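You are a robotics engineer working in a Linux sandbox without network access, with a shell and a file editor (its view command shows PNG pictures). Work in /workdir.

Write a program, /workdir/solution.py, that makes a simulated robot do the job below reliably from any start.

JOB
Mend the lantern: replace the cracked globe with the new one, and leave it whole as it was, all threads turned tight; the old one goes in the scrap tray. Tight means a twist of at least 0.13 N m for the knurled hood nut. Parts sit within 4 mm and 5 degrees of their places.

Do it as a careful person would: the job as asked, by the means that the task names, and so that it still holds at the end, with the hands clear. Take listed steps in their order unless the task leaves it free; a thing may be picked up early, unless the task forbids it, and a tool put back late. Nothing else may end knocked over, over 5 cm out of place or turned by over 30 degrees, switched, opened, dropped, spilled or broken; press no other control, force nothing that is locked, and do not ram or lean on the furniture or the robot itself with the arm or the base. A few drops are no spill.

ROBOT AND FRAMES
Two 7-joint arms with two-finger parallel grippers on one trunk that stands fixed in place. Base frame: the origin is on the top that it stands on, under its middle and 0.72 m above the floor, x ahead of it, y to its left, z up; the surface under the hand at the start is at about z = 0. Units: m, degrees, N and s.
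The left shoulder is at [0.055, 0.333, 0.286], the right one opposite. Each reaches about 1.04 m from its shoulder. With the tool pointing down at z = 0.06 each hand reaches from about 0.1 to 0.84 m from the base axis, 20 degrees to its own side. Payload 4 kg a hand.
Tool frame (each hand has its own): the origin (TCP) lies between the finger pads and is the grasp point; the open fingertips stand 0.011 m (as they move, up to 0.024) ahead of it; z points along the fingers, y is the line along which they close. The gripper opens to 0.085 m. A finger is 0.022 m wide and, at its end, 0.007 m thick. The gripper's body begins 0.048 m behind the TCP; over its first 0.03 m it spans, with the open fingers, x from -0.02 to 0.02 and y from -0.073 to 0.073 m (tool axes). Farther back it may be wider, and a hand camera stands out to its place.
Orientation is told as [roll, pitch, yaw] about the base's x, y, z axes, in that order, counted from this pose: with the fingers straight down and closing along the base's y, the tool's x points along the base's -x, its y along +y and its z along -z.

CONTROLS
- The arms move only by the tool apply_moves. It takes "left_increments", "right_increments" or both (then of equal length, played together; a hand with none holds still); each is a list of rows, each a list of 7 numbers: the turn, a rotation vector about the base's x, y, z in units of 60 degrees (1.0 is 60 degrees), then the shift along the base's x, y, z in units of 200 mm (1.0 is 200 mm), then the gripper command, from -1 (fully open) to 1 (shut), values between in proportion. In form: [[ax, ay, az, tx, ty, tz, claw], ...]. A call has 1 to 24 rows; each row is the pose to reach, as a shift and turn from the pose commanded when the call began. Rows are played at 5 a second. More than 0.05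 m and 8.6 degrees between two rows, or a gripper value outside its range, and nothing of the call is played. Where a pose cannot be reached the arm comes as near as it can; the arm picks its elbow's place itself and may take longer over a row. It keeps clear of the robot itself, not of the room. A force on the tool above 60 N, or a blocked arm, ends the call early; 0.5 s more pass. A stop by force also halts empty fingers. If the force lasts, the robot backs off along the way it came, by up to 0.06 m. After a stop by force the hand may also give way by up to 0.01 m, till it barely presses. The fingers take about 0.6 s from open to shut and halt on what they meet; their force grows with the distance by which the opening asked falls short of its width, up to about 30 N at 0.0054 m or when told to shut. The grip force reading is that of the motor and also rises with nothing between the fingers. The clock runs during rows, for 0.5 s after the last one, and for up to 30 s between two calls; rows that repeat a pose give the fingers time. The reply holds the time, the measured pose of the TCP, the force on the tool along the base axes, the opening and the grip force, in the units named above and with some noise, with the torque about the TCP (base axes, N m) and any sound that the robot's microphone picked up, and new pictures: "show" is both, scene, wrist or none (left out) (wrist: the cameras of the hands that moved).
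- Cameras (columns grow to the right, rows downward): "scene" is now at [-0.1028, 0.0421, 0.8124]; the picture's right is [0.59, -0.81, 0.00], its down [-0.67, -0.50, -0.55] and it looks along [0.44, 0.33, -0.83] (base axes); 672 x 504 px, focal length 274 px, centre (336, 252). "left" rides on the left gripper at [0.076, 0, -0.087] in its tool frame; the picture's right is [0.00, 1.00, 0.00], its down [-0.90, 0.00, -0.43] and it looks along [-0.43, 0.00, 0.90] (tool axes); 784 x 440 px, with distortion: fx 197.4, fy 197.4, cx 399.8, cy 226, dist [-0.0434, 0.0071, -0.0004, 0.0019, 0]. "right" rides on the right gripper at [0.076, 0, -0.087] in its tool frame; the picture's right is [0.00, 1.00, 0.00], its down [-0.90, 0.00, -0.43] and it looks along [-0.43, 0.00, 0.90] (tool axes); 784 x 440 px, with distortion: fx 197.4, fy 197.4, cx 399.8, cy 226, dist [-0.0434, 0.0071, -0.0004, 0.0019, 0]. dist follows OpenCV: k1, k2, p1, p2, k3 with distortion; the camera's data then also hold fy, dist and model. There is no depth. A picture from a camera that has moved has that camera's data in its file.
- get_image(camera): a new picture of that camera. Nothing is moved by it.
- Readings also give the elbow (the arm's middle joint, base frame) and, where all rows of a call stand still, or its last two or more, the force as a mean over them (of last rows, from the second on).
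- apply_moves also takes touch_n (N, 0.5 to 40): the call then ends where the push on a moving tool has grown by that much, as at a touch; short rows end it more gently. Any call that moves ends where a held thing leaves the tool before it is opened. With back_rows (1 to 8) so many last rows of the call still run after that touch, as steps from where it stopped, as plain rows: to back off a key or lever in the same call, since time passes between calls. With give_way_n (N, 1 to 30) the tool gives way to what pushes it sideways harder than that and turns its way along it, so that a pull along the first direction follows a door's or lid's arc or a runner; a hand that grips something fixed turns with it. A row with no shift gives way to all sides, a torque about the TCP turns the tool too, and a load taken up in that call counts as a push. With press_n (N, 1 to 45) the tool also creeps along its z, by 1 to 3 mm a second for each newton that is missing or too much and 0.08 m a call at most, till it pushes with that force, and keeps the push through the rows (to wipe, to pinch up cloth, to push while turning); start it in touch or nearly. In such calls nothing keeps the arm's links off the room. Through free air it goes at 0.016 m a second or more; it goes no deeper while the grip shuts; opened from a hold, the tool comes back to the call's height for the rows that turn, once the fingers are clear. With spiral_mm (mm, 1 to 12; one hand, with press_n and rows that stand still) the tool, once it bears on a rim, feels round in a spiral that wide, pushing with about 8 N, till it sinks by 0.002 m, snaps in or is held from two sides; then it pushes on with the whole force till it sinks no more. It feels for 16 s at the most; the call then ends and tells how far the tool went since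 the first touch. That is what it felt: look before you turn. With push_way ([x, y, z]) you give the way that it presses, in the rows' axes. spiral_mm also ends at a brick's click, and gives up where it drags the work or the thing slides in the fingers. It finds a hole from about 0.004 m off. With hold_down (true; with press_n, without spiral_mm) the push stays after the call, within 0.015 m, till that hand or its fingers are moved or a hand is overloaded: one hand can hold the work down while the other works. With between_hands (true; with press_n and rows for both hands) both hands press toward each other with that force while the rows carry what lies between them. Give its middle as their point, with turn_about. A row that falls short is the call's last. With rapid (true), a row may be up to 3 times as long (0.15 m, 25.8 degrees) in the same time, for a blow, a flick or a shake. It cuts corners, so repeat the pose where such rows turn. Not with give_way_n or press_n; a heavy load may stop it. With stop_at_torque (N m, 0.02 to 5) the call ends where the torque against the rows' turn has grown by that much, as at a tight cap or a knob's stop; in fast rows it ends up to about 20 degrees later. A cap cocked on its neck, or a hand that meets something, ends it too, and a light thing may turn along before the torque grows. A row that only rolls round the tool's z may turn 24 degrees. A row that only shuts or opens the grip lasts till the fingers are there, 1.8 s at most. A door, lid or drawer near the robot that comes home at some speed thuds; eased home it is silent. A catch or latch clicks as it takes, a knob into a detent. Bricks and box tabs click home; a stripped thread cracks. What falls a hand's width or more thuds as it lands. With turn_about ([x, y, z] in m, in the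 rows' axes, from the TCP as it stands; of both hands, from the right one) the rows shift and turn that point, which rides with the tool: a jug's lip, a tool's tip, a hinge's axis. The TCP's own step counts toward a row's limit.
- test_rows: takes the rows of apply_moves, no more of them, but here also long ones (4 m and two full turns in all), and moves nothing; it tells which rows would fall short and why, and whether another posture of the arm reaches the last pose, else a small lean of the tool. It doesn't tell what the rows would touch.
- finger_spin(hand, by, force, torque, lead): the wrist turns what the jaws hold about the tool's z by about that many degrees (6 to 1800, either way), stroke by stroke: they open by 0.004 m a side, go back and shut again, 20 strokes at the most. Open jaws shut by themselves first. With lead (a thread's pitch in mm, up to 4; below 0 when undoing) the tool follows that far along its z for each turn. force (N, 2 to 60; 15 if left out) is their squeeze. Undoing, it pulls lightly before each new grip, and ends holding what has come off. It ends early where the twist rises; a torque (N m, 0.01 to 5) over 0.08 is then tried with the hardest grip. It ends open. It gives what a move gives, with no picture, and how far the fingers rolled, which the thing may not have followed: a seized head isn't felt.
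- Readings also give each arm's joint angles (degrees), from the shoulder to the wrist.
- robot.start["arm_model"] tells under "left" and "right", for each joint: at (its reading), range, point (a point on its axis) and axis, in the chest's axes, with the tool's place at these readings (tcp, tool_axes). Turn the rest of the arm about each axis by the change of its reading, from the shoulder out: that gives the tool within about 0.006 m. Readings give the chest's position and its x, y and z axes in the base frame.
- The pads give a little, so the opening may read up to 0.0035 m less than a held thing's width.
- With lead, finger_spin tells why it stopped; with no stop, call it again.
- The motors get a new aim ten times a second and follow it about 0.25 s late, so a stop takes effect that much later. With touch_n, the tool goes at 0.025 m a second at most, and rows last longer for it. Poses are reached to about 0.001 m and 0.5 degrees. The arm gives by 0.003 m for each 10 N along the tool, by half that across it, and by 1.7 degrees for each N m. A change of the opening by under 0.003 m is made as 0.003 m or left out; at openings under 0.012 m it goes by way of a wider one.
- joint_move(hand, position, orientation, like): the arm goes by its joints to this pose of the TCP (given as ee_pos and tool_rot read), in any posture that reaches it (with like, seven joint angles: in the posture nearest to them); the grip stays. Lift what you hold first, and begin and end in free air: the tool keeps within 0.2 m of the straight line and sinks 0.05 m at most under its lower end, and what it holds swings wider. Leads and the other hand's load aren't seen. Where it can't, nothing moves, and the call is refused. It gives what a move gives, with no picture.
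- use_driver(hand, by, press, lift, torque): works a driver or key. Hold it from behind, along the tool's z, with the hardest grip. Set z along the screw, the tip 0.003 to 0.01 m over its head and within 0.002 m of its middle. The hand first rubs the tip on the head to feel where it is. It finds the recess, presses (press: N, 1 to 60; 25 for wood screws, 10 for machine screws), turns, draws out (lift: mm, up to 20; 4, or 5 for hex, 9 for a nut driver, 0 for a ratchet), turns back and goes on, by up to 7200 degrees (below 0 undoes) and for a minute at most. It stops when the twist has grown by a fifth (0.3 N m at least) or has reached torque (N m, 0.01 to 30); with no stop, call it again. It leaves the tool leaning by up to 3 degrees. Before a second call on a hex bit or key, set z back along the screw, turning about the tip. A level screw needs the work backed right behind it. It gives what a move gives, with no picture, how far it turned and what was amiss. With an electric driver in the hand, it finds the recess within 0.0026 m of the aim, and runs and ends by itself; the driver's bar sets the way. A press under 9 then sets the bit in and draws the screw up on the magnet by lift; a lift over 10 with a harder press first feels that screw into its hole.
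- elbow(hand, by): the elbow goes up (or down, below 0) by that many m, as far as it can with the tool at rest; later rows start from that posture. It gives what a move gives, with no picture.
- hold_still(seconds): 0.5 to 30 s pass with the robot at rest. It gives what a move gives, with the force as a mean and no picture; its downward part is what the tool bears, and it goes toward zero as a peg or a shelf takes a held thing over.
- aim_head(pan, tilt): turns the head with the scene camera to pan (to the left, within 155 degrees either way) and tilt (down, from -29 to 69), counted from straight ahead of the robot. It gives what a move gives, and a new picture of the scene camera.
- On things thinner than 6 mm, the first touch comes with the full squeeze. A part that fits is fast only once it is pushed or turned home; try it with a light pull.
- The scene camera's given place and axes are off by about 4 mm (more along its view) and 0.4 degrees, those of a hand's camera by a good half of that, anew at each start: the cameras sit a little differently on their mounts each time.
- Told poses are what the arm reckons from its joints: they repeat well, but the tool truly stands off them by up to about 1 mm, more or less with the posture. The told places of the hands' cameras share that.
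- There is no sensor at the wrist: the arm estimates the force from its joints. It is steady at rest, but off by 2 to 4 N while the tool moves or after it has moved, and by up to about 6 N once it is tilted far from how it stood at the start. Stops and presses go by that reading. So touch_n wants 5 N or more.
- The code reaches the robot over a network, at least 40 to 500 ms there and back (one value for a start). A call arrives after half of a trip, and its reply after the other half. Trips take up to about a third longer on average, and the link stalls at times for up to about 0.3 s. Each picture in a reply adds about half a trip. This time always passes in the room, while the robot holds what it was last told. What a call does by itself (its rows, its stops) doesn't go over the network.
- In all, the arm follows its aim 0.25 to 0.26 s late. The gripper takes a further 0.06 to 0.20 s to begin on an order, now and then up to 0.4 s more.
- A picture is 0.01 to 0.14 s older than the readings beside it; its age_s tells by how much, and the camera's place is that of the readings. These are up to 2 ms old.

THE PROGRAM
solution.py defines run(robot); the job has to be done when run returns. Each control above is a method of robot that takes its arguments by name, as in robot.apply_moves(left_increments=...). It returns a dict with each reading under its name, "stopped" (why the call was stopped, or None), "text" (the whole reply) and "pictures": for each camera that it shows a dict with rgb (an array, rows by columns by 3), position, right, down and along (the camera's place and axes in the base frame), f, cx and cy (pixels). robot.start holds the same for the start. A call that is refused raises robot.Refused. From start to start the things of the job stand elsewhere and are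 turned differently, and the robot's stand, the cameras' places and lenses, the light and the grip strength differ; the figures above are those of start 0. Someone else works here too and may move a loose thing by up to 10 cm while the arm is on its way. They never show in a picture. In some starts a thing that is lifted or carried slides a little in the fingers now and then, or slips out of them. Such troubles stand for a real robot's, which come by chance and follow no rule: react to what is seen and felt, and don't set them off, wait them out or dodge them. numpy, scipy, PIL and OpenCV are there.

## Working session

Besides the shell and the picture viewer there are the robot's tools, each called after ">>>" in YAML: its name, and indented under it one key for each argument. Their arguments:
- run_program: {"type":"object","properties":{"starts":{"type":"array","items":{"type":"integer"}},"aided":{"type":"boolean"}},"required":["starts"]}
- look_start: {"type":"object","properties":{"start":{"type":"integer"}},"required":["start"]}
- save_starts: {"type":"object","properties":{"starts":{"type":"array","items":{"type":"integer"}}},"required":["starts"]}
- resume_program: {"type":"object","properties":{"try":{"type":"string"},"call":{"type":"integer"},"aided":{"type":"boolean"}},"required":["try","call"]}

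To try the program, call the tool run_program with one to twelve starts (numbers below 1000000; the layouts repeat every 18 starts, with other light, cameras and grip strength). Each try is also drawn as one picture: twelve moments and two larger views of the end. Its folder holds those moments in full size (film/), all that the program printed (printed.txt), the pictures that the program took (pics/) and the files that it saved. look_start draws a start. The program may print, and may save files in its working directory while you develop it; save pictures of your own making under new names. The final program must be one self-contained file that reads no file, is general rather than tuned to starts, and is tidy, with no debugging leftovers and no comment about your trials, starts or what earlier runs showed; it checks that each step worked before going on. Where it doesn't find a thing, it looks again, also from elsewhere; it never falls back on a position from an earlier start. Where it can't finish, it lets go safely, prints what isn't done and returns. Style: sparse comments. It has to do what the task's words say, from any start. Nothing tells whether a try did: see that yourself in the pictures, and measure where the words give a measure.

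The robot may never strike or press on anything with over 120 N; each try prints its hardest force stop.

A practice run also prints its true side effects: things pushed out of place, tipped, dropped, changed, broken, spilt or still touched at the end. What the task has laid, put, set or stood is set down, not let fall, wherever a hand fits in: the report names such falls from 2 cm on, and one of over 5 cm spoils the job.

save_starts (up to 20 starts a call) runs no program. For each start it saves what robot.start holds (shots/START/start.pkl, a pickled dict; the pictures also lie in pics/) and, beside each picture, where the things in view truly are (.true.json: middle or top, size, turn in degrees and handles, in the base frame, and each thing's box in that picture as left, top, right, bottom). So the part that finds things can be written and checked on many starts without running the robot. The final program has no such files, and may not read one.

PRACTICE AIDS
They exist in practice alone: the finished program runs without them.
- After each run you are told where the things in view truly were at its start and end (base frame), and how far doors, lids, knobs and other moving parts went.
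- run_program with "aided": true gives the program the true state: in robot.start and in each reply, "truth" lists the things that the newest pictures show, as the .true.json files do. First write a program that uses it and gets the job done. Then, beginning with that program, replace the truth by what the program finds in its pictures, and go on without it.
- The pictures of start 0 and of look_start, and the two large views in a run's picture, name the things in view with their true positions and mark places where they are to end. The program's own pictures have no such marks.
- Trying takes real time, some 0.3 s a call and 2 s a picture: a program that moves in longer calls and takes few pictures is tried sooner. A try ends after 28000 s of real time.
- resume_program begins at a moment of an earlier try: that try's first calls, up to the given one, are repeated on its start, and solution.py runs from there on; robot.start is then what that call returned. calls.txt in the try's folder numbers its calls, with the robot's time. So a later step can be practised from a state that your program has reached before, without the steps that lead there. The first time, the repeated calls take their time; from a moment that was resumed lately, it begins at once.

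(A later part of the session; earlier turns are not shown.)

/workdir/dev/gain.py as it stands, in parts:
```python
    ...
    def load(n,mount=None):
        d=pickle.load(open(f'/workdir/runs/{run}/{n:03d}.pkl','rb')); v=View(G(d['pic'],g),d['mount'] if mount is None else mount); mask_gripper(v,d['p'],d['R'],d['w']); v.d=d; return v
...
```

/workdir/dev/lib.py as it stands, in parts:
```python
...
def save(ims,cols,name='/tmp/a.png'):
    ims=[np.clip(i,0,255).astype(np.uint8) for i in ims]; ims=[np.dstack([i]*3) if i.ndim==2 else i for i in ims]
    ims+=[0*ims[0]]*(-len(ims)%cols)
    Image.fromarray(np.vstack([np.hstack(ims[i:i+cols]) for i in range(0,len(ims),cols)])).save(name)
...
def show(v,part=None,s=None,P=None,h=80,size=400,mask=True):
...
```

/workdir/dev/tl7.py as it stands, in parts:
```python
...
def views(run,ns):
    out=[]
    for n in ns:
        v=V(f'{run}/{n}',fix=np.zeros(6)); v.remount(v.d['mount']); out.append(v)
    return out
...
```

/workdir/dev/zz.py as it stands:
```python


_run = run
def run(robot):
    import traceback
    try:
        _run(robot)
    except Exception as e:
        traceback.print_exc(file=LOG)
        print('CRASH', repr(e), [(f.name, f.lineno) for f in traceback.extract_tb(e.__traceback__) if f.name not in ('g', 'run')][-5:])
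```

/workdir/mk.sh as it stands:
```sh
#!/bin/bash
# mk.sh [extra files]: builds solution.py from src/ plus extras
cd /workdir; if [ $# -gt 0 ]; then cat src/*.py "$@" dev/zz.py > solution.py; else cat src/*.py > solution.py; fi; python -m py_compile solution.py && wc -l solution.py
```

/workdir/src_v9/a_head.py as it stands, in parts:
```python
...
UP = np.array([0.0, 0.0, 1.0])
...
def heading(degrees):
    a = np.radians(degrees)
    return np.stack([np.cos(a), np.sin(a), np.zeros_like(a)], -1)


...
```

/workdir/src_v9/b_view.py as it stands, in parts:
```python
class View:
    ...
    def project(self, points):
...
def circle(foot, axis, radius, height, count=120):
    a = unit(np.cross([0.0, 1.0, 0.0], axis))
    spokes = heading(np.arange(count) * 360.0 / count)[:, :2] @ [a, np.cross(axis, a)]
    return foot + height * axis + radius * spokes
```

>>> run_program:
  starts: [301,305,309,312,313,316]
  aided: true

```text
start 301: the program ran to its end; ended at 1099 s after 523 calls; force stops 0; side effects: none; picture: runs/039_start301/film.png
truly, at the start (base frame, m): globe middle [0.478, 0.337, 0.039], turned 114.0 degrees; globe guard middle [0.382, 0.212, 0.132], turned 45.0 degrees; lantern hood middle [0.382, 0.212, 0.195], turned 45.0 degrees; knurled hood nut middle [0.382, 0.212, 0.221], turned 45.0 degrees; cracked globe middle [0.382, 0.212, 0.129], turned 45.0 degrees; scrap top [0.184, -0.014, 0.004], turned 45.0 degrees; storm lantern middle [0.38, 0.21, 0.11], turned 45.0 degrees; lantern leaflet middle [0.28, 0.576, 0.133], turned 46.0 degrees; scrap tray middle [0.184, -0.014, 0.015], turned 45.0 degrees
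truly, at the end (base frame, m): globe middle [0.482, 0.356, 0.039], turned 113.0 degrees; globe guard middle [0.382, 0.212, 0.132], turned 45.0 degrees; lantern hood middle [0.382, 0.212, 0.195], turned 45.0 degrees; knurled hood nut middle [0.534, 0.348, 0.011], turned -131.0 degrees; cracked globe middle [0.382, 0.212, 0.129], turned 45.0 degrees; scrap top [0.184, -0.014, 0.004], turned 45.0 degrees; storm lantern middle [0.38, 0.21, 0.11], turned 45.0 degrees; lantern leaflet middle [0.28, 0.576, 0.133], turned 46.0 degrees
== new globe
#45 [97] heard: thud
#62 [127] hunt(new globe,[457.8,376.0,112.8]) -> None at [460.7,412.1,0.0]
== hood nut
  6v t90 s0.64 | t88 e2 shift
  6v t90 s0.63 | t88 e2 turn
  6v t0 s0.79 | t0 e2#223 [502] hunt(hood nut,[568.1,376.9,91.1]) -> None at [641.3,309.6,0.0]
== hood nut
  6v t90 s0.62 | t88 e2 shift
  6v t90 s0.64 | t88 e2 turn
  6v t0 s0.77 | t0 e1#335 [719] hunt(hood nut,[716.4,304.9,83.3]) -> None at [603.6,307.7,0.0]
== new globe
#352 [749] heard: thud
#371 [780] hunt(new globe,[473.4,344.1,155.0]) -> None at [482.5,357.0,0.0]
== hood nut
  6v t90 s0.66 | t88 e2 shift
TROUBLE the hand has no room to stand the hood nut up
  6v t90 s0.63 | t88 e2 shift
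TROUBLE the hand has no room to stand the hood nut up
  6v t90 s0.62 | t88 e2 shift
TROUBLE the hand has no room to stand the hood nut up
  6v t90 s0.64 | t88 e2 shift
TROUBLE the hand has no room to stand the hood nut up
FAILED the hand has no room to stand the hood nut up [0.534, 0.348, 0.011] 88

start 305: the program ran to its end; ended at 313 s after 128 calls; force stops 0; side effects: sl globe on the floor; picture: runs/039_start305/film.png
truly, at the start (base frame, m): globe middle [0.028, 0.15, 0.039], turned -144.0 degrees; globe guard middle [0.255, 0.283, 0.132], turned -135.0 degrees; lantern hood middle [0.255, 0.283, 0.195], turned -135.0 degrees; knurled hood nut middle [0.255, 0.283, 0.221], turned -135.0 degrees; cracked globe middle [0.255, 0.283, 0.129], turned -135.0 degrees; scrap top [0.453, 0.509, 0.004], turned -135.0 degrees; lantern leaflet middle [0.3, 0.005, 0.133], turned -122.0 degrees; scrap tray middle [0.453, 0.509, 0.015], turned -135.0 degrees; storm lantern middle [0.256, 0.285, 0.11], turned -135.0 degrees
truly, at the end (base frame, m): globe guard middle [0.255, 0.283, 0.132], turned -135.0 degrees; lantern hood middle [0.255, 0.283, 0.195], turned -135.0 degrees; knurled hood nut middle [0.255, 0.283, 0.221], turned -135.0 degrees; cracked globe middle [0.255, 0.283, 0.129], turned -135.0 degrees; scrap top [0.453, 0.509, 0.004], turned -135.0 degrees; storm lantern middle [0.256, 0.285, 0.11], turned -135.0 degrees; lantern leaflet middle [0.3, 0.005, 0.133], turned -122.0 degrees
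== new globe
#49 [109] heard: thud, thud
TROUBLE the new globe was not found standing upright
TROUBLE the new globe was not found standing upright
TROUBLE the new globe was not found standing upright
TROUBLE the new globe was not found standing upright
FAILED the new globe was not found standing upright [-0.247, 7.797, -0.679] 90

start 309: the program ran to its end; ended at 1027 s after 512 calls; force stops 0; side effects: none; picture: runs/039_start309/film.png
truly, at the start (base frame, m): globe middle [0.153, 0.168, 0.039], turned 96.0 degrees; globe guard middle [0.255, 0.283, 0.132], turned -135.0 degrees; lantern hood middle [0.255, 0.283, 0.195], turned -135.0 degrees; knurled hood nut middle [0.255, 0.283, 0.221], turned -135.0 degrees; cracked globe middle [0.255, 0.283, 0.129], turned -135.0 degrees; scrap top [0.453, 0.509, 0.004], turned -135.0 degrees; lantern leaflet middle [0.396, -0.018, 0.133], turned -126.0 degrees; storm lantern middle [0.256, 0.285, 0.11], turned -135.0 degrees
truly, at the end (base frame, m): globe middle [0.625, 0.4, 0.039], turned 147.0 degrees; globe guard middle [0.256, 0.28, 0.132], turned -137.0 degrees; lantern hood middle [0.256, 0.28, 0.195], turned -137.0 degrees; knurled hood nut middle [0.514, 0.706, 0.008], turned 157.0 degrees; cracked globe middle [0.256, 0.28, 0.129], turned -137.0 degrees; scrap top [0.453, 0.509, 0.004], turned -135.0 degrees; scrap tray middle [0.453, 0.509, 0.015], turned -135.0 degrees
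== new globe
#45 [92] heard: thud
  5v t90 s0.96 | t90 e1 shift
  6v t90 s0.72 | t90 e1 turn
  4v t0 s0.71 | t180 e3#126 [264] hunt(new globe,[165.5,184.8,98.6]) -> None at [649.2,324.6,0.0]
== hood nut
  3v t0 s1.00 | t0 e1#224 [474] hunt(hood nut,[434.7,260.6,91.5]) -> None at [322.3,321.6,0.0]
== hood nut
  5v t90 s0.77 | t88 e1 shift
  6v t90 s0.67 | t88 e1 turn
  6v t0 s0.91 | t0 e1#341 [696] hunt(hood nut,[379.8,316.6,95.7]) -> None at [653.6,564.2,0.0]
== new globe
  6v t90 s0.80 | t90 e1 turn
  6v t0 s0.68 | t180 e3#414 [839] hunt(new globe,[631.4,267.6,109.0]) -> None at [624.7,399.7,0.0]
== hood nut
  6v t90 s0.70 | t88 e1 shift
  6v t90 s0.71 | t88 e1 turn
  6v t0 s0.95 | t0 e1#512 [1027] hunt(hood nut,[667.8,574.6,77.9]) -> None at [513.9,704.7,0.0]

start 312: the program ran to its end; ended at 977 s after 466 calls; force stops 0; side effects: none; picture: runs/039_start312/film.png
truly, at the start (base frame, m): globe middle [0.482, 0.319, 0.039], turned -43.0 degrees; globe guard middle [0.382, 0.212, 0.132], turned 45.0 degrees; lantern hood middle [0.382, 0.212, 0.195], turned 45.0 degrees; knurled hood nut middle [0.382, 0.212, 0.221], turned 45.0 degrees; cracked globe middle [0.382, 0.212, 0.129], turned 45.0 degrees; scrap top [0.184, -0.014, 0.004], turned 45.0 degrees; lantern leaflet middle [0.296, 0.517, 0.133], turned 27.0 degrees; storm lantern middle [0.38, 0.21, 0.11], turned 45.0 degrees; scrap tray middle [0.184, -0.014, 0.015], turned 45.0 degrees
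truly, at the end (base frame, m): globe middle [0.498, 0.34, 0.039], turned -58.0 degrees; globe guard middle [0.382, 0.212, 0.132], turned 45.0 degrees; lantern hood middle [0.382, 0.212, 0.195], turned 45.0 degrees; knurled hood nut middle [0.662, 0.377, 0.008], turned 116.0 degrees; cracked globe middle [0.382, 0.212, 0.129], turned 45.0 degrees; scrap top [0.184, -0.014, 0.004], turned 45.0 degrees; storm lantern middle [0.38, 0.21, 0.11], turned 45.0 degrees; lantern leaflet middle [0.296, 0.517, 0.133], turned 27.0 degrees
== new globe
#46 [100] heard: thud
#64 [130] hunt(new globe,[475.5,359.1,133.0]) -> None at [487.5,386.3,0.0]
== hood nut
#135 [312] left hand out of reach, approached as far as the arm can: row 9 (row 9: joint 7 at its end (1 is at the shoulder); short by 0.001 m and 6.0 degrees)
TROUBLE the left arm fell short of a pose
#136 [313] left hand out of reach, approached as far as the arm can: row 2 (row 2: joint 7 at its end (1 is at the shoulder); short by 0.029 m and 1.0 degrees)
TROUBLE the left arm fell short of a pose
#137 [314] left hand out of reach, approached as far as the arm can: row 1 (row 1: joint 7 at its end (1 is at the shoulder); short by 0.011 m and 0.0 degrees)
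TROUBLE the left arm fell short of a pose
  6v t180 s0.87 | t180 e3 turn
  6v t90 s0.66 | t88 e4 turn
  6v t180 s0.82 | t178 e3 turn
  6v t90 s0.67 | t88 e2 turn
  6v t0 s0.84 | t0 e2#278 [605] hunt(hood nut,[662.2,435.6,75.6]) -> None at [682.9,405.2,0.0]
== hood nut
  6v t0 s0.90 | t0 e1#323 [688] hunt(hood nut,[671.9,375.0,83.7]) -> None at [688.1,375.8,0.0]
== new globe
#342 [719] heard: thud
#361 [751] hunt(new globe,[492.2,356.2,142.1]) -> None at [497.6,340.9,0.0]
== hood nut
  6v t90 s0.68 | t88 e1 shift
  6v t90 s0.71 | t88 e2 turn
  6v t0 s0.91 | t0 e1#466 [977] hunt(hood nut,[689.1,356.1,78.7]) -> None at [662.2,377.6,0.0]

start 313: the program ran to its end; ended at 188 s after 87 calls; force stops 0; side effects: none; picture: runs/039_start313/film.png
truly, at the start (base frame, m): globe middle [0.105, 0.122, 0.039], turned 74.0 degrees; globe guard middle [0.255, 0.354, 0.132], turned -135.0 degrees; lantern hood middle [0.255, 0.354, 0.195], turned -135.0 degrees; knurled hood nut middle [0.255, 0.354, 0.221], turned -135.0 degrees; cracked globe middle [0.255, 0.354, 0.129], turned -135.0 degrees; scrap top [0.453, 0.58, 0.004], turned -135.0 degrees; lantern leaflet middle [0.407, 0.115, 0.133], turned -138.0 degrees; scrap tray middle [0.453, 0.58, 0.015], turned -135.0 degrees; storm lantern middle [0.256, 0.355, 0.11], turned -135.0 degrees
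truly, at the end (base frame, m): globe middle [0.004, 0.13, 0.04], turned 87.0 degrees; globe guard middle [0.255, 0.354, 0.132], turned -135.0 degrees; lantern hood middle [0.255, 0.354, 0.195], turned -135.0 degrees; knurled hood nut middle [0.255, 0.354, 0.221], turned -135.0 degrees; cracked globe middle [0.255, 0.354, 0.129], turned -135.0 degrees; scrap top [0.453, 0.58, 0.004], turned -135.0 degrees; storm lantern middle [0.256, 0.355, 0.11], turned -135.0 degrees; lantern leaflet middle [0.407, 0.115, 0.133], turned -138.0 degrees
== new globe
  1v t90 s0.49 | t90 e1 shift
TROUBLE there is no clear way for the arm
  1v t90 s0.50 | t90 e0 shift
TROUBLE there is no clear way for the arm
TROUBLE the new globe was not found standing upright
TROUBLE the new globe was not found standing upright
FAILED the new globe was not found standing upright [0.004, 0.13, 0.04] 90

start 316: the program ran to its end; ended at 827 s after 389 calls; force stops 0; side effects: none; picture: runs/039_start316/film.png
truly, at the start (base frame, m): globe middle [0.463, 0.301, 0.039], turned 56.0 degrees; globe guard middle [0.311, 0.141, 0.132], turned 45.0 degrees; lantern hood middle [0.311, 0.141, 0.195], turned 45.0 degrees; knurled hood nut middle [0.311, 0.141, 0.221], turned 45.0 degrees; cracked globe middle [0.311, 0.141, 0.129], turned 45.0 degrees; scrap top [0.113, -0.085, 0.004], turned 45.0 degrees; lantern leaflet middle [0.353, 0.543, 0.133], turned 54.0 degrees; storm lantern middle [0.309, 0.14, 0.11], turned 45.0 degrees
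truly, at the end (base frame, m): globe middle [0.486, 0.281, 0.039], turned 51.0 degrees; globe guard middle [0.311, 0.141, 0.132], turned 45.0 degrees; lantern hood middle [0.311, 0.141, 0.195], turned 45.0 degrees; knurled hood nut middle [0.686, 0.318, 0.008], turned 139.0 degrees; cracked globe middle [0.311, 0.142, 0.129], turned 45.0 degrees; scrap top [0.113, -0.085, 0.004], turned 45.0 degrees; lantern leaflet middle [0.353, 0.543, 0.133], turned 54.0 degrees; storm lantern middle [0.31, 0.14, 0.11], turned 45.0 degrees
== new globe
#64 [126] hunt(new globe,[447.4,236.1,109.7]) -> None at [470.5,210.9,0.0]
== hood nut
  5v t180 s0.92 | t154 e4 shift
  6v t180 s0.97 | t180 e4 turn
  6v t90 s0.78 | t88 e1 turn
  6v t0 s0.92 | t0 e0#254 [562] hunt(hood nut,[440.7,304.1,87.2]) -> None at [612.2,349.3,0.0]
== hood nut
  6v t0 s0.91 | t0 e0#303 [658] hunt(hood nut,[590.2,322.0,105.4]) -> None at [602.4,327.0,0.0]
== new globe
#324 [698] heard: thud
#341 [726] hunt(new globe,[459.1,256.2,145.7]) -> None at [486.2,281.2,0.0]
== hood nut
  6v t0 s0.90 | t0 e1#389 [827] hunt(hood nut,[586.9,305.4,105.9]) -> None at [686.6,318.8,0.0]
```

```bash
cd /workdir && rm -rf src_v9 && cp -r src src_v9 && ./mk.sh && awk 'length>120{print FILENAME": "FNR}' solution.py; python -m pyflakes solution.py 2>&1 | head; python - <<'E'
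import ast,re
s=open('/workdir/solution.py').read(); t=ast.parse(s)
names=[n.name for n in ast.walk(t) if isinstance(n,(ast.FunctionDef,ast.ClassDef))]+[x.id for n in t.body if isinstance(n,ast.Assign) for tg in n.targets for x in ast.walk(tg) if isinstance(x,ast.Name)]
print([n for n in names if len(re.findall(r'\b'+n+r'\b',s))<2 and not n.startswith('__')])
E
./mk.sh dev/dbg.py
```

```text
1777 solution.py
python3.13: No module named pyflakes
[]
1860 solution.py
```

>>> run_program:
  starts: [340,341,342,343,344,345,346,347,348,349]
  aided: true

```text
start 340: the program ran to its end; ended at 776 s after 379 calls; force stops 0; side effects: none; picture: runs/040_start340/film.png
truly, at the start (base frame, m): globe middle [0.463, 0.192, 0.039], turned -117.0 degrees; globe guard middle [0.311, 0.142, 0.132], turned 45.0 degrees; lantern hood middle [0.311, 0.142, 0.195], turned 45.0 degrees; knurled hood nut middle [0.311, 0.142, 0.221], turned 45.0 degrees; cracked globe middle [0.311, 0.142, 0.129], turned 45.0 degrees; scrap top [0.113, -0.085, 0.004], turned 45.0 degrees; lantern leaflet middle [0.313, 0.582, 0.133], turned 51.0 degrees; storm lantern middle [0.309, 0.14, 0.11], turned 45.0 degrees
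truly, at the end (base frame, m): globe middle [0.312, 0.142, 0.129], turned -105.0 degrees; globe guard middle [0.311, 0.142, 0.132], turned 43.0 degrees; lantern hood middle [0.31, 0.142, 0.195], turned 44.0 degrees; knurled hood nut middle [0.311, 0.141, 0.221], turned 32.0 degrees; cracked globe middle [0.113, -0.083, 0.043], turned -21.0 degrees; scrap top [0.113, -0.085, 0.004], turned 45.0 degrees; storm lantern middle [0.309, 0.139, 0.11], turned 45.0 degrees
#378 [774] tighten() -> True
The lantern is mended.

start 341: the program ran to its end; ended at 798 s after 387 calls; force stops 0; side effects: none; picture: runs/040_start341/film.png
truly, at the start (base frame, m): globe middle [0.028, 0.15, 0.039], turned -144.0 degrees; globe guard middle [0.255, 0.283, 0.132], turned -135.0 degrees; lantern hood middle [0.255, 0.283, 0.195], turned -135.0 degrees; knurled hood nut middle [0.255, 0.283, 0.221], turned -135.0 degrees; cracked globe middle [0.255, 0.283, 0.129], turned -135.0 degrees; scrap top [0.453, 0.509, 0.004], turned -135.0 degrees; lantern leaflet middle [0.3, 0.005, 0.133], turned -122.0 degrees; scrap tray middle [0.453, 0.509, 0.015], turned -135.0 degrees; storm lantern middle [0.256, 0.285, 0.11], turned -135.0 degrees
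truly, at the end (base frame, m): globe middle [0.255, 0.283, 0.129], turned -118.0 degrees; globe guard middle [0.254, 0.282, 0.132], turned -136.0 degrees; lantern hood middle [0.255, 0.282, 0.195], turned -135.0 degrees; knurled hood nut middle [0.254, 0.283, 0.221], turned 84.0 degrees; cracked globe middle [0.452, 0.508, 0.043], turned -108.0 degrees; scrap top [0.453, 0.509, 0.004], turned -135.0 degrees; storm lantern middle [0.256, 0.284, 0.11], turned -135.0 degrees; lantern leaflet middle [0.3, 0.005, 0.133], turned -122.0 degrees
#386 [796] tighten() -> True
The lantern is mended.

start 342: the program ran to its end; ended at 899 s after 426 calls; force stops 0; side effects: none; picture: runs/040_start342/film.png
truly, at the start (base frame, m): globe middle [0.153, 0.187, 0.039], turned 76.0 degrees; globe guard middle [0.255, 0.283, 0.132], turned -135.0 degrees; lantern hood middle [0.255, 0.283, 0.195], turned -135.0 degrees; knurled hood nut middle [0.255, 0.283, 0.221], turned -135.0 degrees; cracked globe middle [0.255, 0.283, 0.129], turned -135.0 degrees; scrap top [0.453, 0.509, 0.004], turned -135.0 degrees; lantern leaflet middle [0.37, 0.014, 0.133], turned -133.0 degrees; scrap tray middle [0.453, 0.509, 0.015], turned -135.0 degrees; storm lantern middle [0.256, 0.285, 0.11], turned -135.0 degrees
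truly, at the end (base frame, m): globe middle [0.255, 0.282, 0.129], turned 139.0 degrees; globe guard middle [0.253, 0.282, 0.132], turned -138.0 degrees; lantern hood middle [0.254, 0.282, 0.195], turned -136.0 degrees; knurled hood nut middle [0.254, 0.282, 0.221], turned 71.0 degrees; cracked globe middle [0.451, 0.507, 0.043], turned -107.0 degrees; scrap top [0.453, 0.509, 0.004], turned -135.0 degrees; storm lantern middle [0.256, 0.284, 0.11], turned -135.0 degrees; lantern leaflet middle [0.37, 0.014, 0.133], turned -133.0 degrees
#96 [234] stopped in row 12 (left hand): the held thing left the tool
TROUBLE the hood nut slipped out of the hand
#131 [302] hunt(hood nut,[534.6,282.4,29.7]) -> None at [538.5,287.3,0.0]
#425 [897] tighten() -> True
The lantern is mended.

start 343: the program ran to its end; ended at 875 s after 371 calls; force stops 0; side effects: none; picture: runs/040_start343/film.png
truly, at the start (base frame, m): globe middle [0.493, 0.244, 0.039], turned 142.0 degrees; globe guard middle [0.311, 0.142, 0.132], turned 45.0 degrees; lantern hood middle [0.311, 0.142, 0.195], turned 45.0 degrees; knurled hood nut middle [0.311, 0.142, 0.221], turned 45.0 degrees; cracked globe middle [0.311, 0.142, 0.129], turned 45.0 degrees; scrap top [0.113, -0.085, 0.004], turned 45.0 degrees
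truly, at the end (base frame, m): globe middle [0.31, 0.141, 0.129], turned 97.0 degrees; globe guard middle [0.311, 0.141, 0.132], turned 45.0 degrees; lantern hood middle [0.311, 0.141, 0.195], turned 44.0 degrees; knurled hood nut middle [0.311, 0.141, 0.221], turned -87.0 degrees; cracked globe middle [0.114, -0.084, 0.043], turned -21.0 degrees; scrap top [0.113, -0.085, 0.004], turned 45.0 degrees; storm lantern middle [0.309, 0.139, 0.11], turned 45.0 degrees
#370 [873] tighten() -> True
The lantern is mended.

start 344: the program ran to its end; ended at 939 s after 433 calls; force stops 0; side effects: none; picture: runs/040_start344/film.png
truly, at the start (base frame, m): globe middle [0.431, 0.263, 0.039], turned -17.0 degrees; globe guard middle [0.311, 0.142, 0.132], turned 45.0 degrees; lantern hood middle [0.311, 0.142, 0.195], turned 45.0 degrees; knurled hood nut middle [0.311, 0.142, 0.221], turned 45.0 degrees; cracked globe middle [0.311, 0.142, 0.129], turned 45.0 degrees; scrap top [0.113, -0.085, 0.004], turned 45.0 degrees; storm lantern middle [0.309, 0.14, 0.11], turned 45.0 degrees; scrap tray middle [0.113, -0.085, 0.015], turned 45.0 degrees
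truly, at the end (base frame, m): globe middle [0.31, 0.141, 0.129], turned -55.0 degrees; globe guard middle [0.309, 0.142, 0.132], turned 42.0 degrees; lantern hood middle [0.311, 0.142, 0.195], turned 38.0 degrees; knurled hood nut middle [0.311, 0.142, 0.221], turned -121.0 degrees; cracked globe middle [0.113, -0.083, 0.043], turned -21.0 degrees; scrap top [0.113, -0.085, 0.004], turned 45.0 degrees; storm lantern middle [0.309, 0.14, 0.11], turned 45.0 degrees
#146 [351] stopped in row 3 (left hand): the held thing left the tool
TROUBLE the globe guard slipped out of the hand
#163 [377] hunt(globe guard,[311.1,143.0,137.9]) -> None at [308.7,139.1,90.0]
#432 [937] tighten() -> True
The lantern is mended.

start 345: the program ran to its end; ended at 775 s after 365 calls; force stops 0; side effects: none; picture: runs/040_start345/film.png
truly, at the start (base frame, m): globe middle [0.153, 0.168, 0.039], turned 96.0 degrees; globe guard middle [0.255, 0.283, 0.132], turned -135.0 degrees; lantern hood middle [0.255, 0.283, 0.195], turned -135.0 degrees; knurled hood nut middle [0.255, 0.283, 0.221], turned -135.0 degrees; cracked globe middle [0.255, 0.283, 0.129], turned -135.0 degrees; scrap top [0.453, 0.509, 0.004], turned -135.0 degrees; lantern leaflet middle [0.396, -0.018, 0.133], turned -126.0 degrees; scrap tray middle [0.453, 0.509, 0.015], turned -135.0 degrees; storm lantern middle [0.256, 0.285, 0.11], turned -135.0 degrees
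truly, at the end (base frame, m): globe middle [0.255, 0.281, 0.129], turned 152.0 degrees; globe guard middle [0.254, 0.281, 0.132], turned -137.0 degrees; lantern hood middle [0.254, 0.283, 0.195], turned -135.0 degrees; knurled hood nut middle [0.254, 0.282, 0.221], turned -152.0 degrees; cracked globe middle [0.451, 0.509, 0.043], turned -107.0 degrees; scrap top [0.453, 0.509, 0.004], turned -135.0 degrees; storm lantern middle [0.256, 0.284, 0.11], turned -135.0 degrees; lantern leaflet middle [0.396, -0.018, 0.133], turned -126.0 degrees
#364 [773] tighten() -> True
The lantern is mended.

start 346: the program ran to its end; ended at 885 s after 380 calls; force stops 0; side effects: none; picture: runs/040_start346/film.png
truly, at the start (base frame, m): globe middle [0.581, 0.36, 0.039], turned 144.0 degrees; globe guard middle [0.382, 0.212, 0.132], turned 45.0 degrees; lantern hood middle [0.382, 0.212, 0.195], turned 45.0 degrees; knurled hood nut middle [0.382, 0.212, 0.221], turned 45.0 degrees; cracked globe middle [0.382, 0.212, 0.129], turned 45.0 degrees; scrap top [0.184, -0.014, 0.004], turned 45.0 degrees; storm lantern middle [0.38, 0.21, 0.11], turned 45.0 degrees; lantern leaflet middle [0.407, 0.552, 0.133], turned 39.0 degrees
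truly, at the end (base frame, m): globe middle [0.381, 0.213, 0.129], turned 121.0 degrees; globe guard middle [0.38, 0.213, 0.132], turned 46.0 degrees; lantern hood middle [0.381, 0.213, 0.195], turned 45.0 degrees; knurled hood nut middle [0.381, 0.213, 0.221], turned -104.0 degrees; cracked globe middle [0.184, -0.014, 0.043], turned -25.0 degrees; scrap top [0.184, -0.014, 0.004], turned 45.0 degrees; storm lantern middle [0.379, 0.211, 0.11], turned 45.0 degrees; lantern leaflet middle [0.407, 0.552, 0.133], turned 39.0 degrees
#379 [882] tighten() -> True
The lantern is mended.

start 347: the program ran to its end; ended at 814 s after 369 calls; force stops 0; side effects: none; picture: runs/040_start347/film.png
truly, at the start (base frame, m): globe middle [0.181, 0.296, 0.039], turned -3.0 degrees; globe guard middle [0.12, 0.12, 0.132], turned 90.0 degrees; lantern hood middle [0.12, 0.12, 0.195], turned 90.0 degrees; knurled hood nut middle [0.12, 0.12, 0.221], turned 90.0 degrees; cracked globe middle [0.12, 0.12, 0.129], turned 90.0 degrees; scrap top [0.14, -0.18, 0.004], turned 90.0 degrees
truly, at the end (base frame, m): globe middle [0.121, 0.12, 0.129], turned -52.0 degrees; globe guard middle [0.121, 0.122, 0.132], turned 93.0 degrees; lantern hood middle [0.12, 0.12, 0.195], turned 94.0 degrees; knurled hood nut middle [0.12, 0.12, 0.221], turned -41.0 degrees; cracked globe middle [0.14, -0.18, 0.043], turned 104.0 degrees; scrap top [0.14, -0.18, 0.004], turned 90.0 degrees; storm lantern middle [0.12, 0.118, 0.11], turned 90.0 degrees; lantern leaflet middle [-0.123, 0.365, 0.133], turned 83.0 degrees
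#368 [812] tighten() -> True
The lantern is mended.

start 348: the program ran to its end; ended at 814 s after 376 calls; force stops 0; side effects: none; picture: runs/040_start348/film.png
truly, at the start (base frame, m): globe middle [0.482, 0.319, 0.039], turned -43.0 degrees; globe guard middle [0.382, 0.212, 0.132], turned 45.0 degrees; lantern hood middle [0.382, 0.212, 0.195], turned 45.0 degrees; knurled hood nut middle [0.382, 0.212, 0.221], turned 45.0 degrees; cracked globe middle [0.382, 0.212, 0.129], turned 45.0 degrees; scrap top [0.184, -0.014, 0.004], turned 45.0 degrees; lantern leaflet middle [0.295, 0.517, 0.133], turned 27.0 degrees; storm lantern middle [0.38, 0.21, 0.11], turned 45.0 degrees
truly, at the end (base frame, m): globe middle [0.381, 0.211, 0.129], turned -23.0 degrees; globe guard middle [0.38, 0.21, 0.132], turned 47.0 degrees; lantern hood middle [0.381, 0.211, 0.195], turned 44.0 degrees; knurled hood nut middle [0.382, 0.211, 0.221], turned -119.0 degrees; cracked globe middle [0.183, -0.014, 0.043], turned -35.0 degrees; scrap top [0.184, -0.014, 0.004], turned 45.0 degrees; storm lantern middle [0.38, 0.209, 0.11], turned 45.0 degrees; lantern leaflet middle [0.295, 0.517, 0.133], turned 27.0 degrees
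#375 [812] tighten() -> True
The lantern is mended.

start 349: the program ran to its end; ended at 844 s after 392 calls; force stops 0; side effects: none; picture: runs/040_start349/film.png
truly, at the start (base frame, m): globe middle [0.105, 0.122, 0.039], turned 74.0 degrees; globe guard middle [0.255, 0.354, 0.132], turned -135.0 degrees; lantern hood middle [0.255, 0.354, 0.195], turned -135.0 degrees; knurled hood nut middle [0.255, 0.354, 0.221], turned -135.0 degrees; cracked globe middle [0.255, 0.354, 0.129], turned -135.0 degrees; scrap top [0.453, 0.58, 0.004], turned -135.0 degrees; lantern leaflet middle [0.407, 0.115, 0.133], turned -138.0 degrees
truly, at the end (base frame, m): globe middle [0.255, 0.353, 0.129], turned 159.0 degrees; globe guard middle [0.253, 0.352, 0.132], turned -116.0 degrees; lantern hood middle [0.254, 0.352, 0.195], turned -135.0 degrees; knurled hood nut middle [0.254, 0.353, 0.221], turned 92.0 degrees; cracked globe middle [0.454, 0.578, 0.043], turned -133.0 degrees; scrap top [0.453, 0.58, 0.004], turned -135.0 degrees; storm lantern middle [0.256, 0.355, 0.11], turned -135.0 degrees; lantern leaflet middle [0.407, 0.115, 0.133], turned -138.0 degrees
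#391 [842] tighten() -> True
The lantern is mended.
```

```bash
cd /workdir; grep -n "guard" runs/040_start349/log.txt | grep -v "^.*sight(" | cut -c1-150 | head -70; python dev/health.py 040 2>&1 | tail -20
```

```text
177:#139 [326] stance_to_take(globe guard,[254.2,353.0,90.0],None,()) -> St(257,35,1)
187:#148 [342] close_in(globe guard,St(257,35,1),0.0400) -> True
191:#150 [346] pick(globe guard,None) -> None
193:   #151 T globe guard [0.254, 0.353, 0.152] yaw -135.0 tilt 0
195:   #152 T globe guard [0.253, 0.354, 0.285] yaw -135.0 tilt 0
197:   #153 T globe guard [0.592, 0.531, 0.103] yaw -131.0 tilt 0
199:   #154 T globe guard [0.714, 0.594, 0.072] yaw -130.0 tilt 0
203:   #157 T globe guard [0.715, 0.594, 0.042] yaw -130.0 tilt 0
209:#159 [374] put_aside(globe guard) -> True
303:#224 [485] stance_to_take(globe guard,[714.2,593.0,0.0],[254.1,352.9,90.0],()) -> St(262,35,1)
309:   #230 T globe guard [0.786, 0.546, 0.042] yaw -131.0 tilt 0
313:#232 [499] close_in(globe guard,St(262,35,1),0.0400) -> False
314:#232 [499] stance_to_take(globe guard,[715.5,593.0,0.0],[254.1,352.9,90.0],()) -> St(262,35,1)
317:#234 [502] close_in(globe guard,St(262,35,1),0.0400) -> False
318:#234 [502] stance_to_take(globe guard,[785.8,546.3,0.0],[254.1,352.9,90.0],()) -> St(602,35,1)
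324:#239 [507] close_in(globe guard,St(602,35,1),0.0400) -> True
328:#241 [512] pick(globe guard,[254.1,352.9,90.0]) -> None
329:   #242 T globe guard [0.786, 0.547, 0.062] yaw -131.0 tilt 0
331:   #243 T globe guard [0.785, 0.547, 0.072] yaw -131.0 tilt 0
333:   #244 T globe guard [0.615, 0.484, 0.102] yaw -124.0 tilt 0
336:   #246 T globe guard [0.254, 0.354, 0.284] yaw -117.0 tilt 1
339:   #248 T globe guard [0.255, 0.353, 0.277] yaw -117.0 tilt 0
341:   #249 T globe guard [0.255, 0.353, 0.223] yaw -117.0 tilt 1
343:   #250 T globe guard [0.255, 0.353, 0.218] yaw -117.0 tilt 1
346:   #251 T globe guard [0.255, 0.353, 0.132] yaw -117.0 tilt 1
349:#252 [534] off_seat(globe guard) -> [1.6,0.6,0.0]
350:   #253 T globe guard [0.253, 0.353, 0.137] yaw -117.0 tilt 1
352:   #254 T globe guard [0.253, 0.353, 0.132] yaw -117.0 tilt 1
355:#255 [537] off_seat(globe guard) -> [-0.4,-0.4,0.0]
359:#258 [540] off_seat(globe guard) -> [-0.6,-0.3,0.0]
360:#258 [540] sits_well(globe guard) -> True
361:#258 [540] put_on(globe guard) -> True
340 n0.6 n0.9 g1.9 g0.6 g0.1 | spins [150, 150, 126, 22] | 
341 n0.9 g1.5 g0.2 g0.1 | spins [150, 150, 31, 0] | 259:none heat b
342 n0.6 g1.4 g0.5 g0.5 | spins [150, 150, 11, 11] | 64:F11
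343 n0.1 n0.3 g1.4 g0.4 g0.1 | spins [150, 150, 11, 2] | 
344 n1.5 n0.6 n0.9 g1.7 g1.2 g0.4 g0.2 | spins [150, 150, 31, 0] | 221:none new gl, 251:nudge new glo(1,0)
345 n0.4 g0.8 g0.9 | spins [150, 150, 47, 2] | 82:F11
346 n0.7 n0.2 g0.7 g0.4 | spins [150, 150, 120, 1] | 
347 n1.4 g2.5 g0.7 g0.7 | spins [150, 150, 21, 16] | 
348 n0.8 n0.7 g1.5 g0.3 g0.3 | spins [150, 150, 127, 11] | 
349 n0.9 g1.7 g0.6 g0.7 | spins [150, 150, 11, 2] | 232:none globe , 282:lih heat ba t1.6 s0.42
```

```bash
cd /workdir && cat > /tmp/s.py <<'E'
import glob,pickle
for pref in ('026','028','030','031','032','040'):
    out=[]
    for run in sorted(glob.glob(f'/workdir/runs/{pref}_*')):
        fs=sorted(glob.glob(run+'/[0-9][0-9][0-9].pkl')); T={}
        for f in fs[-14:]:
            for t in pickle.load(open(f,'rb'))['truth'] or []: T[t['name']]=t
        if 'globe guard' in T and 'storm lantern' in T:
            w=lambda n:int((T[n]['yaw']-T['storm lantern']['yaw']+180)%360-180)
            out.append(f"{run.split('start')[1]}:{w('globe guard')}/{w('lantern hood')}")
    print(pref,*out)
E
python /tmp/s.py; python - <<'E'
import json
j=json.load(open('/workdir/shots/0/pics/000_scene.true.json')); 
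for t in (j if isinstance(j,list) else j.get('things',j)): print(t)
E
```

```text
026 65:-2/1 66:-2/-1 67:2/0 68:-1/4 69:-2/-1 70:-2/-7 71:0/-1 73:0/-3 74:-2/-6 75:-3/-1 76:1/-87 77:5/0
028 101:8/4 107:-2/0 113:4/0 131:3/-1 81:-6/2 90:-1/0 93:-8/-6 95:3/5 97:-2/0 98:-2/1
030 101:1/0 200:0/0 204:-1/-1 205:30/0 207:1/3 208:-2/-1 73:-3/-7 95:3/0
031 204:0/1 207:-3/1 208:-1/-9 220:0/1 221:3/3 222:1/0 223:0/0 224:0/1 225:0/2 226:-1/-2 227:-3/0 228:-3/-1
032 229:0/0 230:-4/0 231:-1/-1 232:-2/-7 233:-2/0 234:-3/0 235:-2/-3 236:-2/-1 237:-1/0 239:3/0 241:0/0 243:-4/2
040 340:-2/-1 341:-1/0 342:-3/-1 343:0/-1 344:-3/-7 345:-2/0 346:1/0 347:3/4 348:2/-1 349:19/0
{'name': 'globe', 'centre': [0.153, 0.187, 0.039], 'size': [0.081, 0.081, 0.078], 'yaw': 76.0, 'tilt': 0, 'foot_top_z': [0.0, 0.078], 'box': [335, 297, 363, 332]}
{'name': 'globe guard', 'centre': [0.255, 0.283, 0.132], 'size': [0.094, 0.094, 0.083], 'yaw': -135.0, 'tilt': 0, 'foot_top_z': [0.09, 0.173], 'box': [327, 264, 357, 279]}
{'name': 'lantern hood', 'centre': [0.255, 0.283, 0.195], 'size': [0.128, 0.128, 0.036], 'yaw': -135.0, 'tilt': 0, 'foot_top_z': [0.177, 0.213], 'box': [320, 231, 366, 269]}
{'name': 'knurled hood nut', 'centre': [0.255, 0.283, 0.221], 'size': [0.024, 0.024, 0.016], 'yaw': -135.0, 'tilt': 0, 'foot_top_z': [0.213, 0.229], 'box': [338, 236, 348, 246]}
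{'name': 'cracked globe', 'centre': [0.255, 0.283, 0.129], 'size': [0.081, 0.081, 0.078], 'yaw': -135.0, 'tilt': 0, 'foot_top_z': [0.09, 0.168], 'box': [329, 266, 355, 277]}
{'name': 'scrap', 'top': [0.453, 0.509, 0.004], 'size': [0.144, 0.134], 'yaw': -135.0}
{'name': 'lantern leaflet', 'centre': [0.37, 0.014, 0.133], 'size': [0.42, 0.193, 0.265], 'yaw': -133.0, 'tilt': 0, 'foot_top_z': [0.0, 0.265], 'box': [384, 189, 532, 372]}
```

View /workdir/runs/040_start349/film.png

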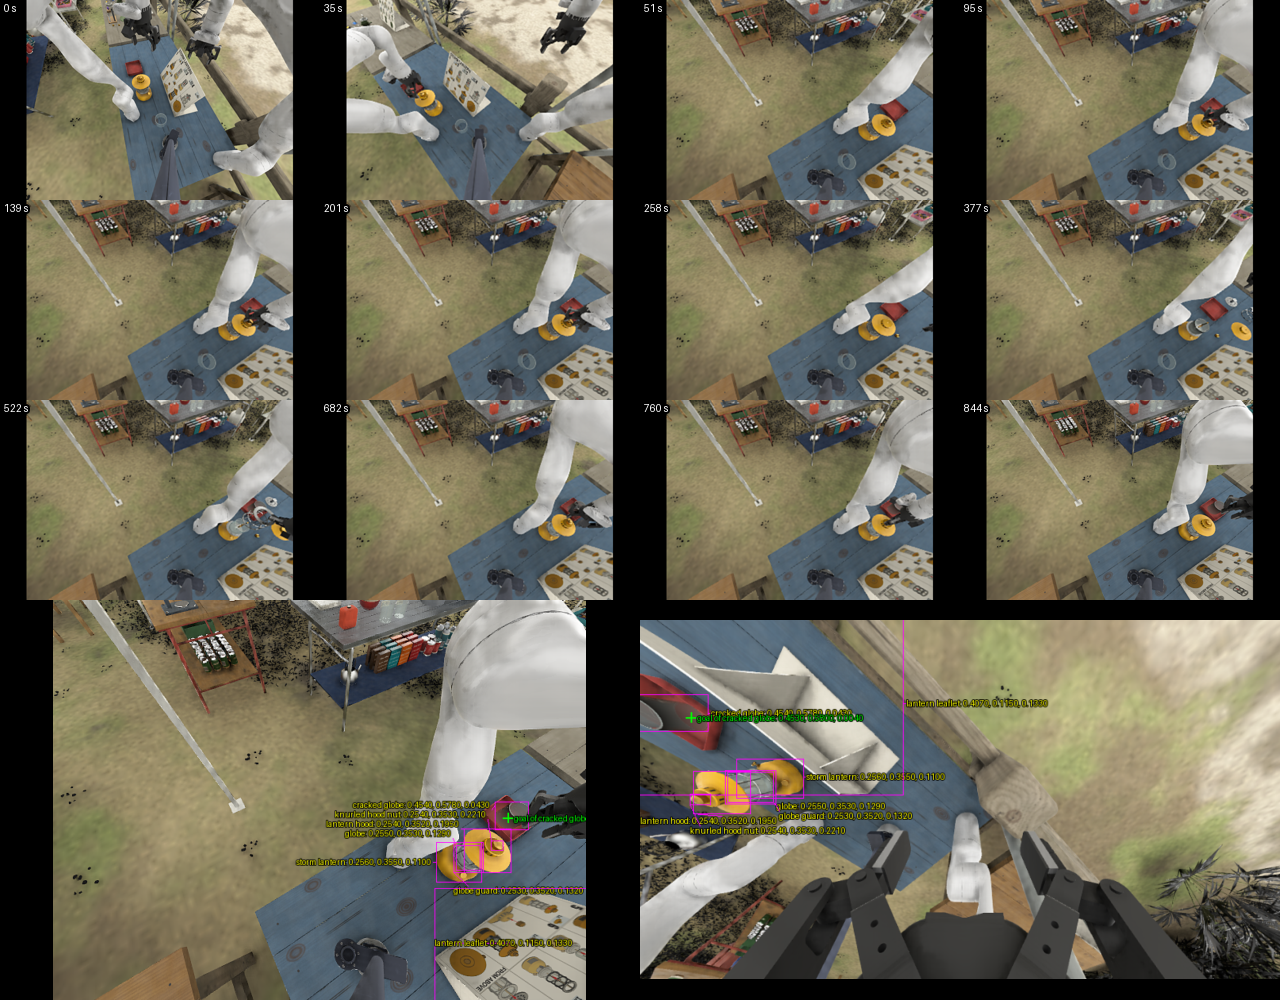

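```bash
cd /workdir; grep -n "sight(globe guard\|look_in_hand\|off_seat(globe guard" runs/040_start349/log.txt | cut -c1-110 | sed -n 1,40p | grep -n "guard\|#15\|#24" ; cat > /tmp/s.py <<'E'
import sys; sys.argv=sys.argv[:1]
exec(open('/workdir/dev/tl9.py').read())
run='040_start349'; ims=[]
for n in sys.stdin.read().split():
    v=views(run,[n])[0]; t=[t for t in v.d['truth'] if t['name']=='globe guard'][0]; c=np.array(t['centre'])
    im=show(v,P=c,h=110,size=400,mask=False); u=v.project(c).round()
    for k in range(6):
        for z in (-.03,0,.03):
            p=(v.project(c+z*UP+.0445*heading(t['yaw']+60.*k))-u+110.5)*400/220-.5; cv2.circle(im,tuple(p.round().astype(int)),2,(255,0,0),-1)
    ims.append(im)
save(ims,3)
E
echo 144 148 155 239 247 252 | python /tmp/s.py
```

```text
4:183:#145 [338] sight(globe guard,[254.2,353.0,90.0],0.0200) -> [254.3,353.4,90.0]
5:186:#148 [342] sight(globe guard,[254.3,353.4,90.0],0.0200) -> [254.2,353.5,90.0]
6:201:#155 [366] look_in_hand() -> <[712.6,593.1,29.4] t1.0 s0.80> foot [-47.8,-40.0,80.6] ax [33.3,0.7,-46.6]
9:308:#229 [495] sight(globe guard,[714.2,593.0,0.0],0.1400) -> [715.5,593.0,0.0]
10:312:#232 [499] sight(globe guard,[715.5,593.0,0.0],0.0200) -> None
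11:316:#234 [502] sight(globe guard,[715.5,593.0,0.0],0.1400) -> [785.8,546.3,0.0]
12:320:#236 [505] sight(globe guard,[785.8,546.3,0.0],0.1400) -> [785.9,545.6,0.0]
13:322:#238 [507] sight(globe guard,[785.9,545.6,0.0],0.0200) -> [785.9,545.7,0.0]
14:323:#239 [507] sight(globe guard,[785.9,545.7,0.0],0.0200) -> [786.0,545.7,0.0]
15:338:#247 [522] look_in_hand() -> <[253.3,353.7,242.6] t1.0 s0.75> foot [-46.7,-39.2,80.6] ax [33.0,1.0,-46.8]
16:349:#252 [534] off_seat(globe guard) -> [1.6,0.6,0.0]
17:355:#255 [537] off_seat(globe guard) -> [-0.4,-0.4,0.0]
18:359:#258 [540] off_seat(globe guard) -> [-0.6,-0.3,0.0]Traceback (most recent call last):
  File "/tmp/s.py", line 5, in <module>
    v=views(run,[n])[0]; t=[t for t in v.d['truth'] if t['name']=='globe guard'][0]; c=np.array(t['centre'])
      ~~~~~^^^^^^^^^
  File "<string>", line 6, in views
  File "<string>", line 19, in V
FileNotFoundError: [Errno 2] No such file or directory: '/workdir/runs/040_start349/144.pkl'
```

```bash
cd /workdir && echo 145 155 236 239 247 252 | python /tmp/s.py
```

```text
(no output)
```

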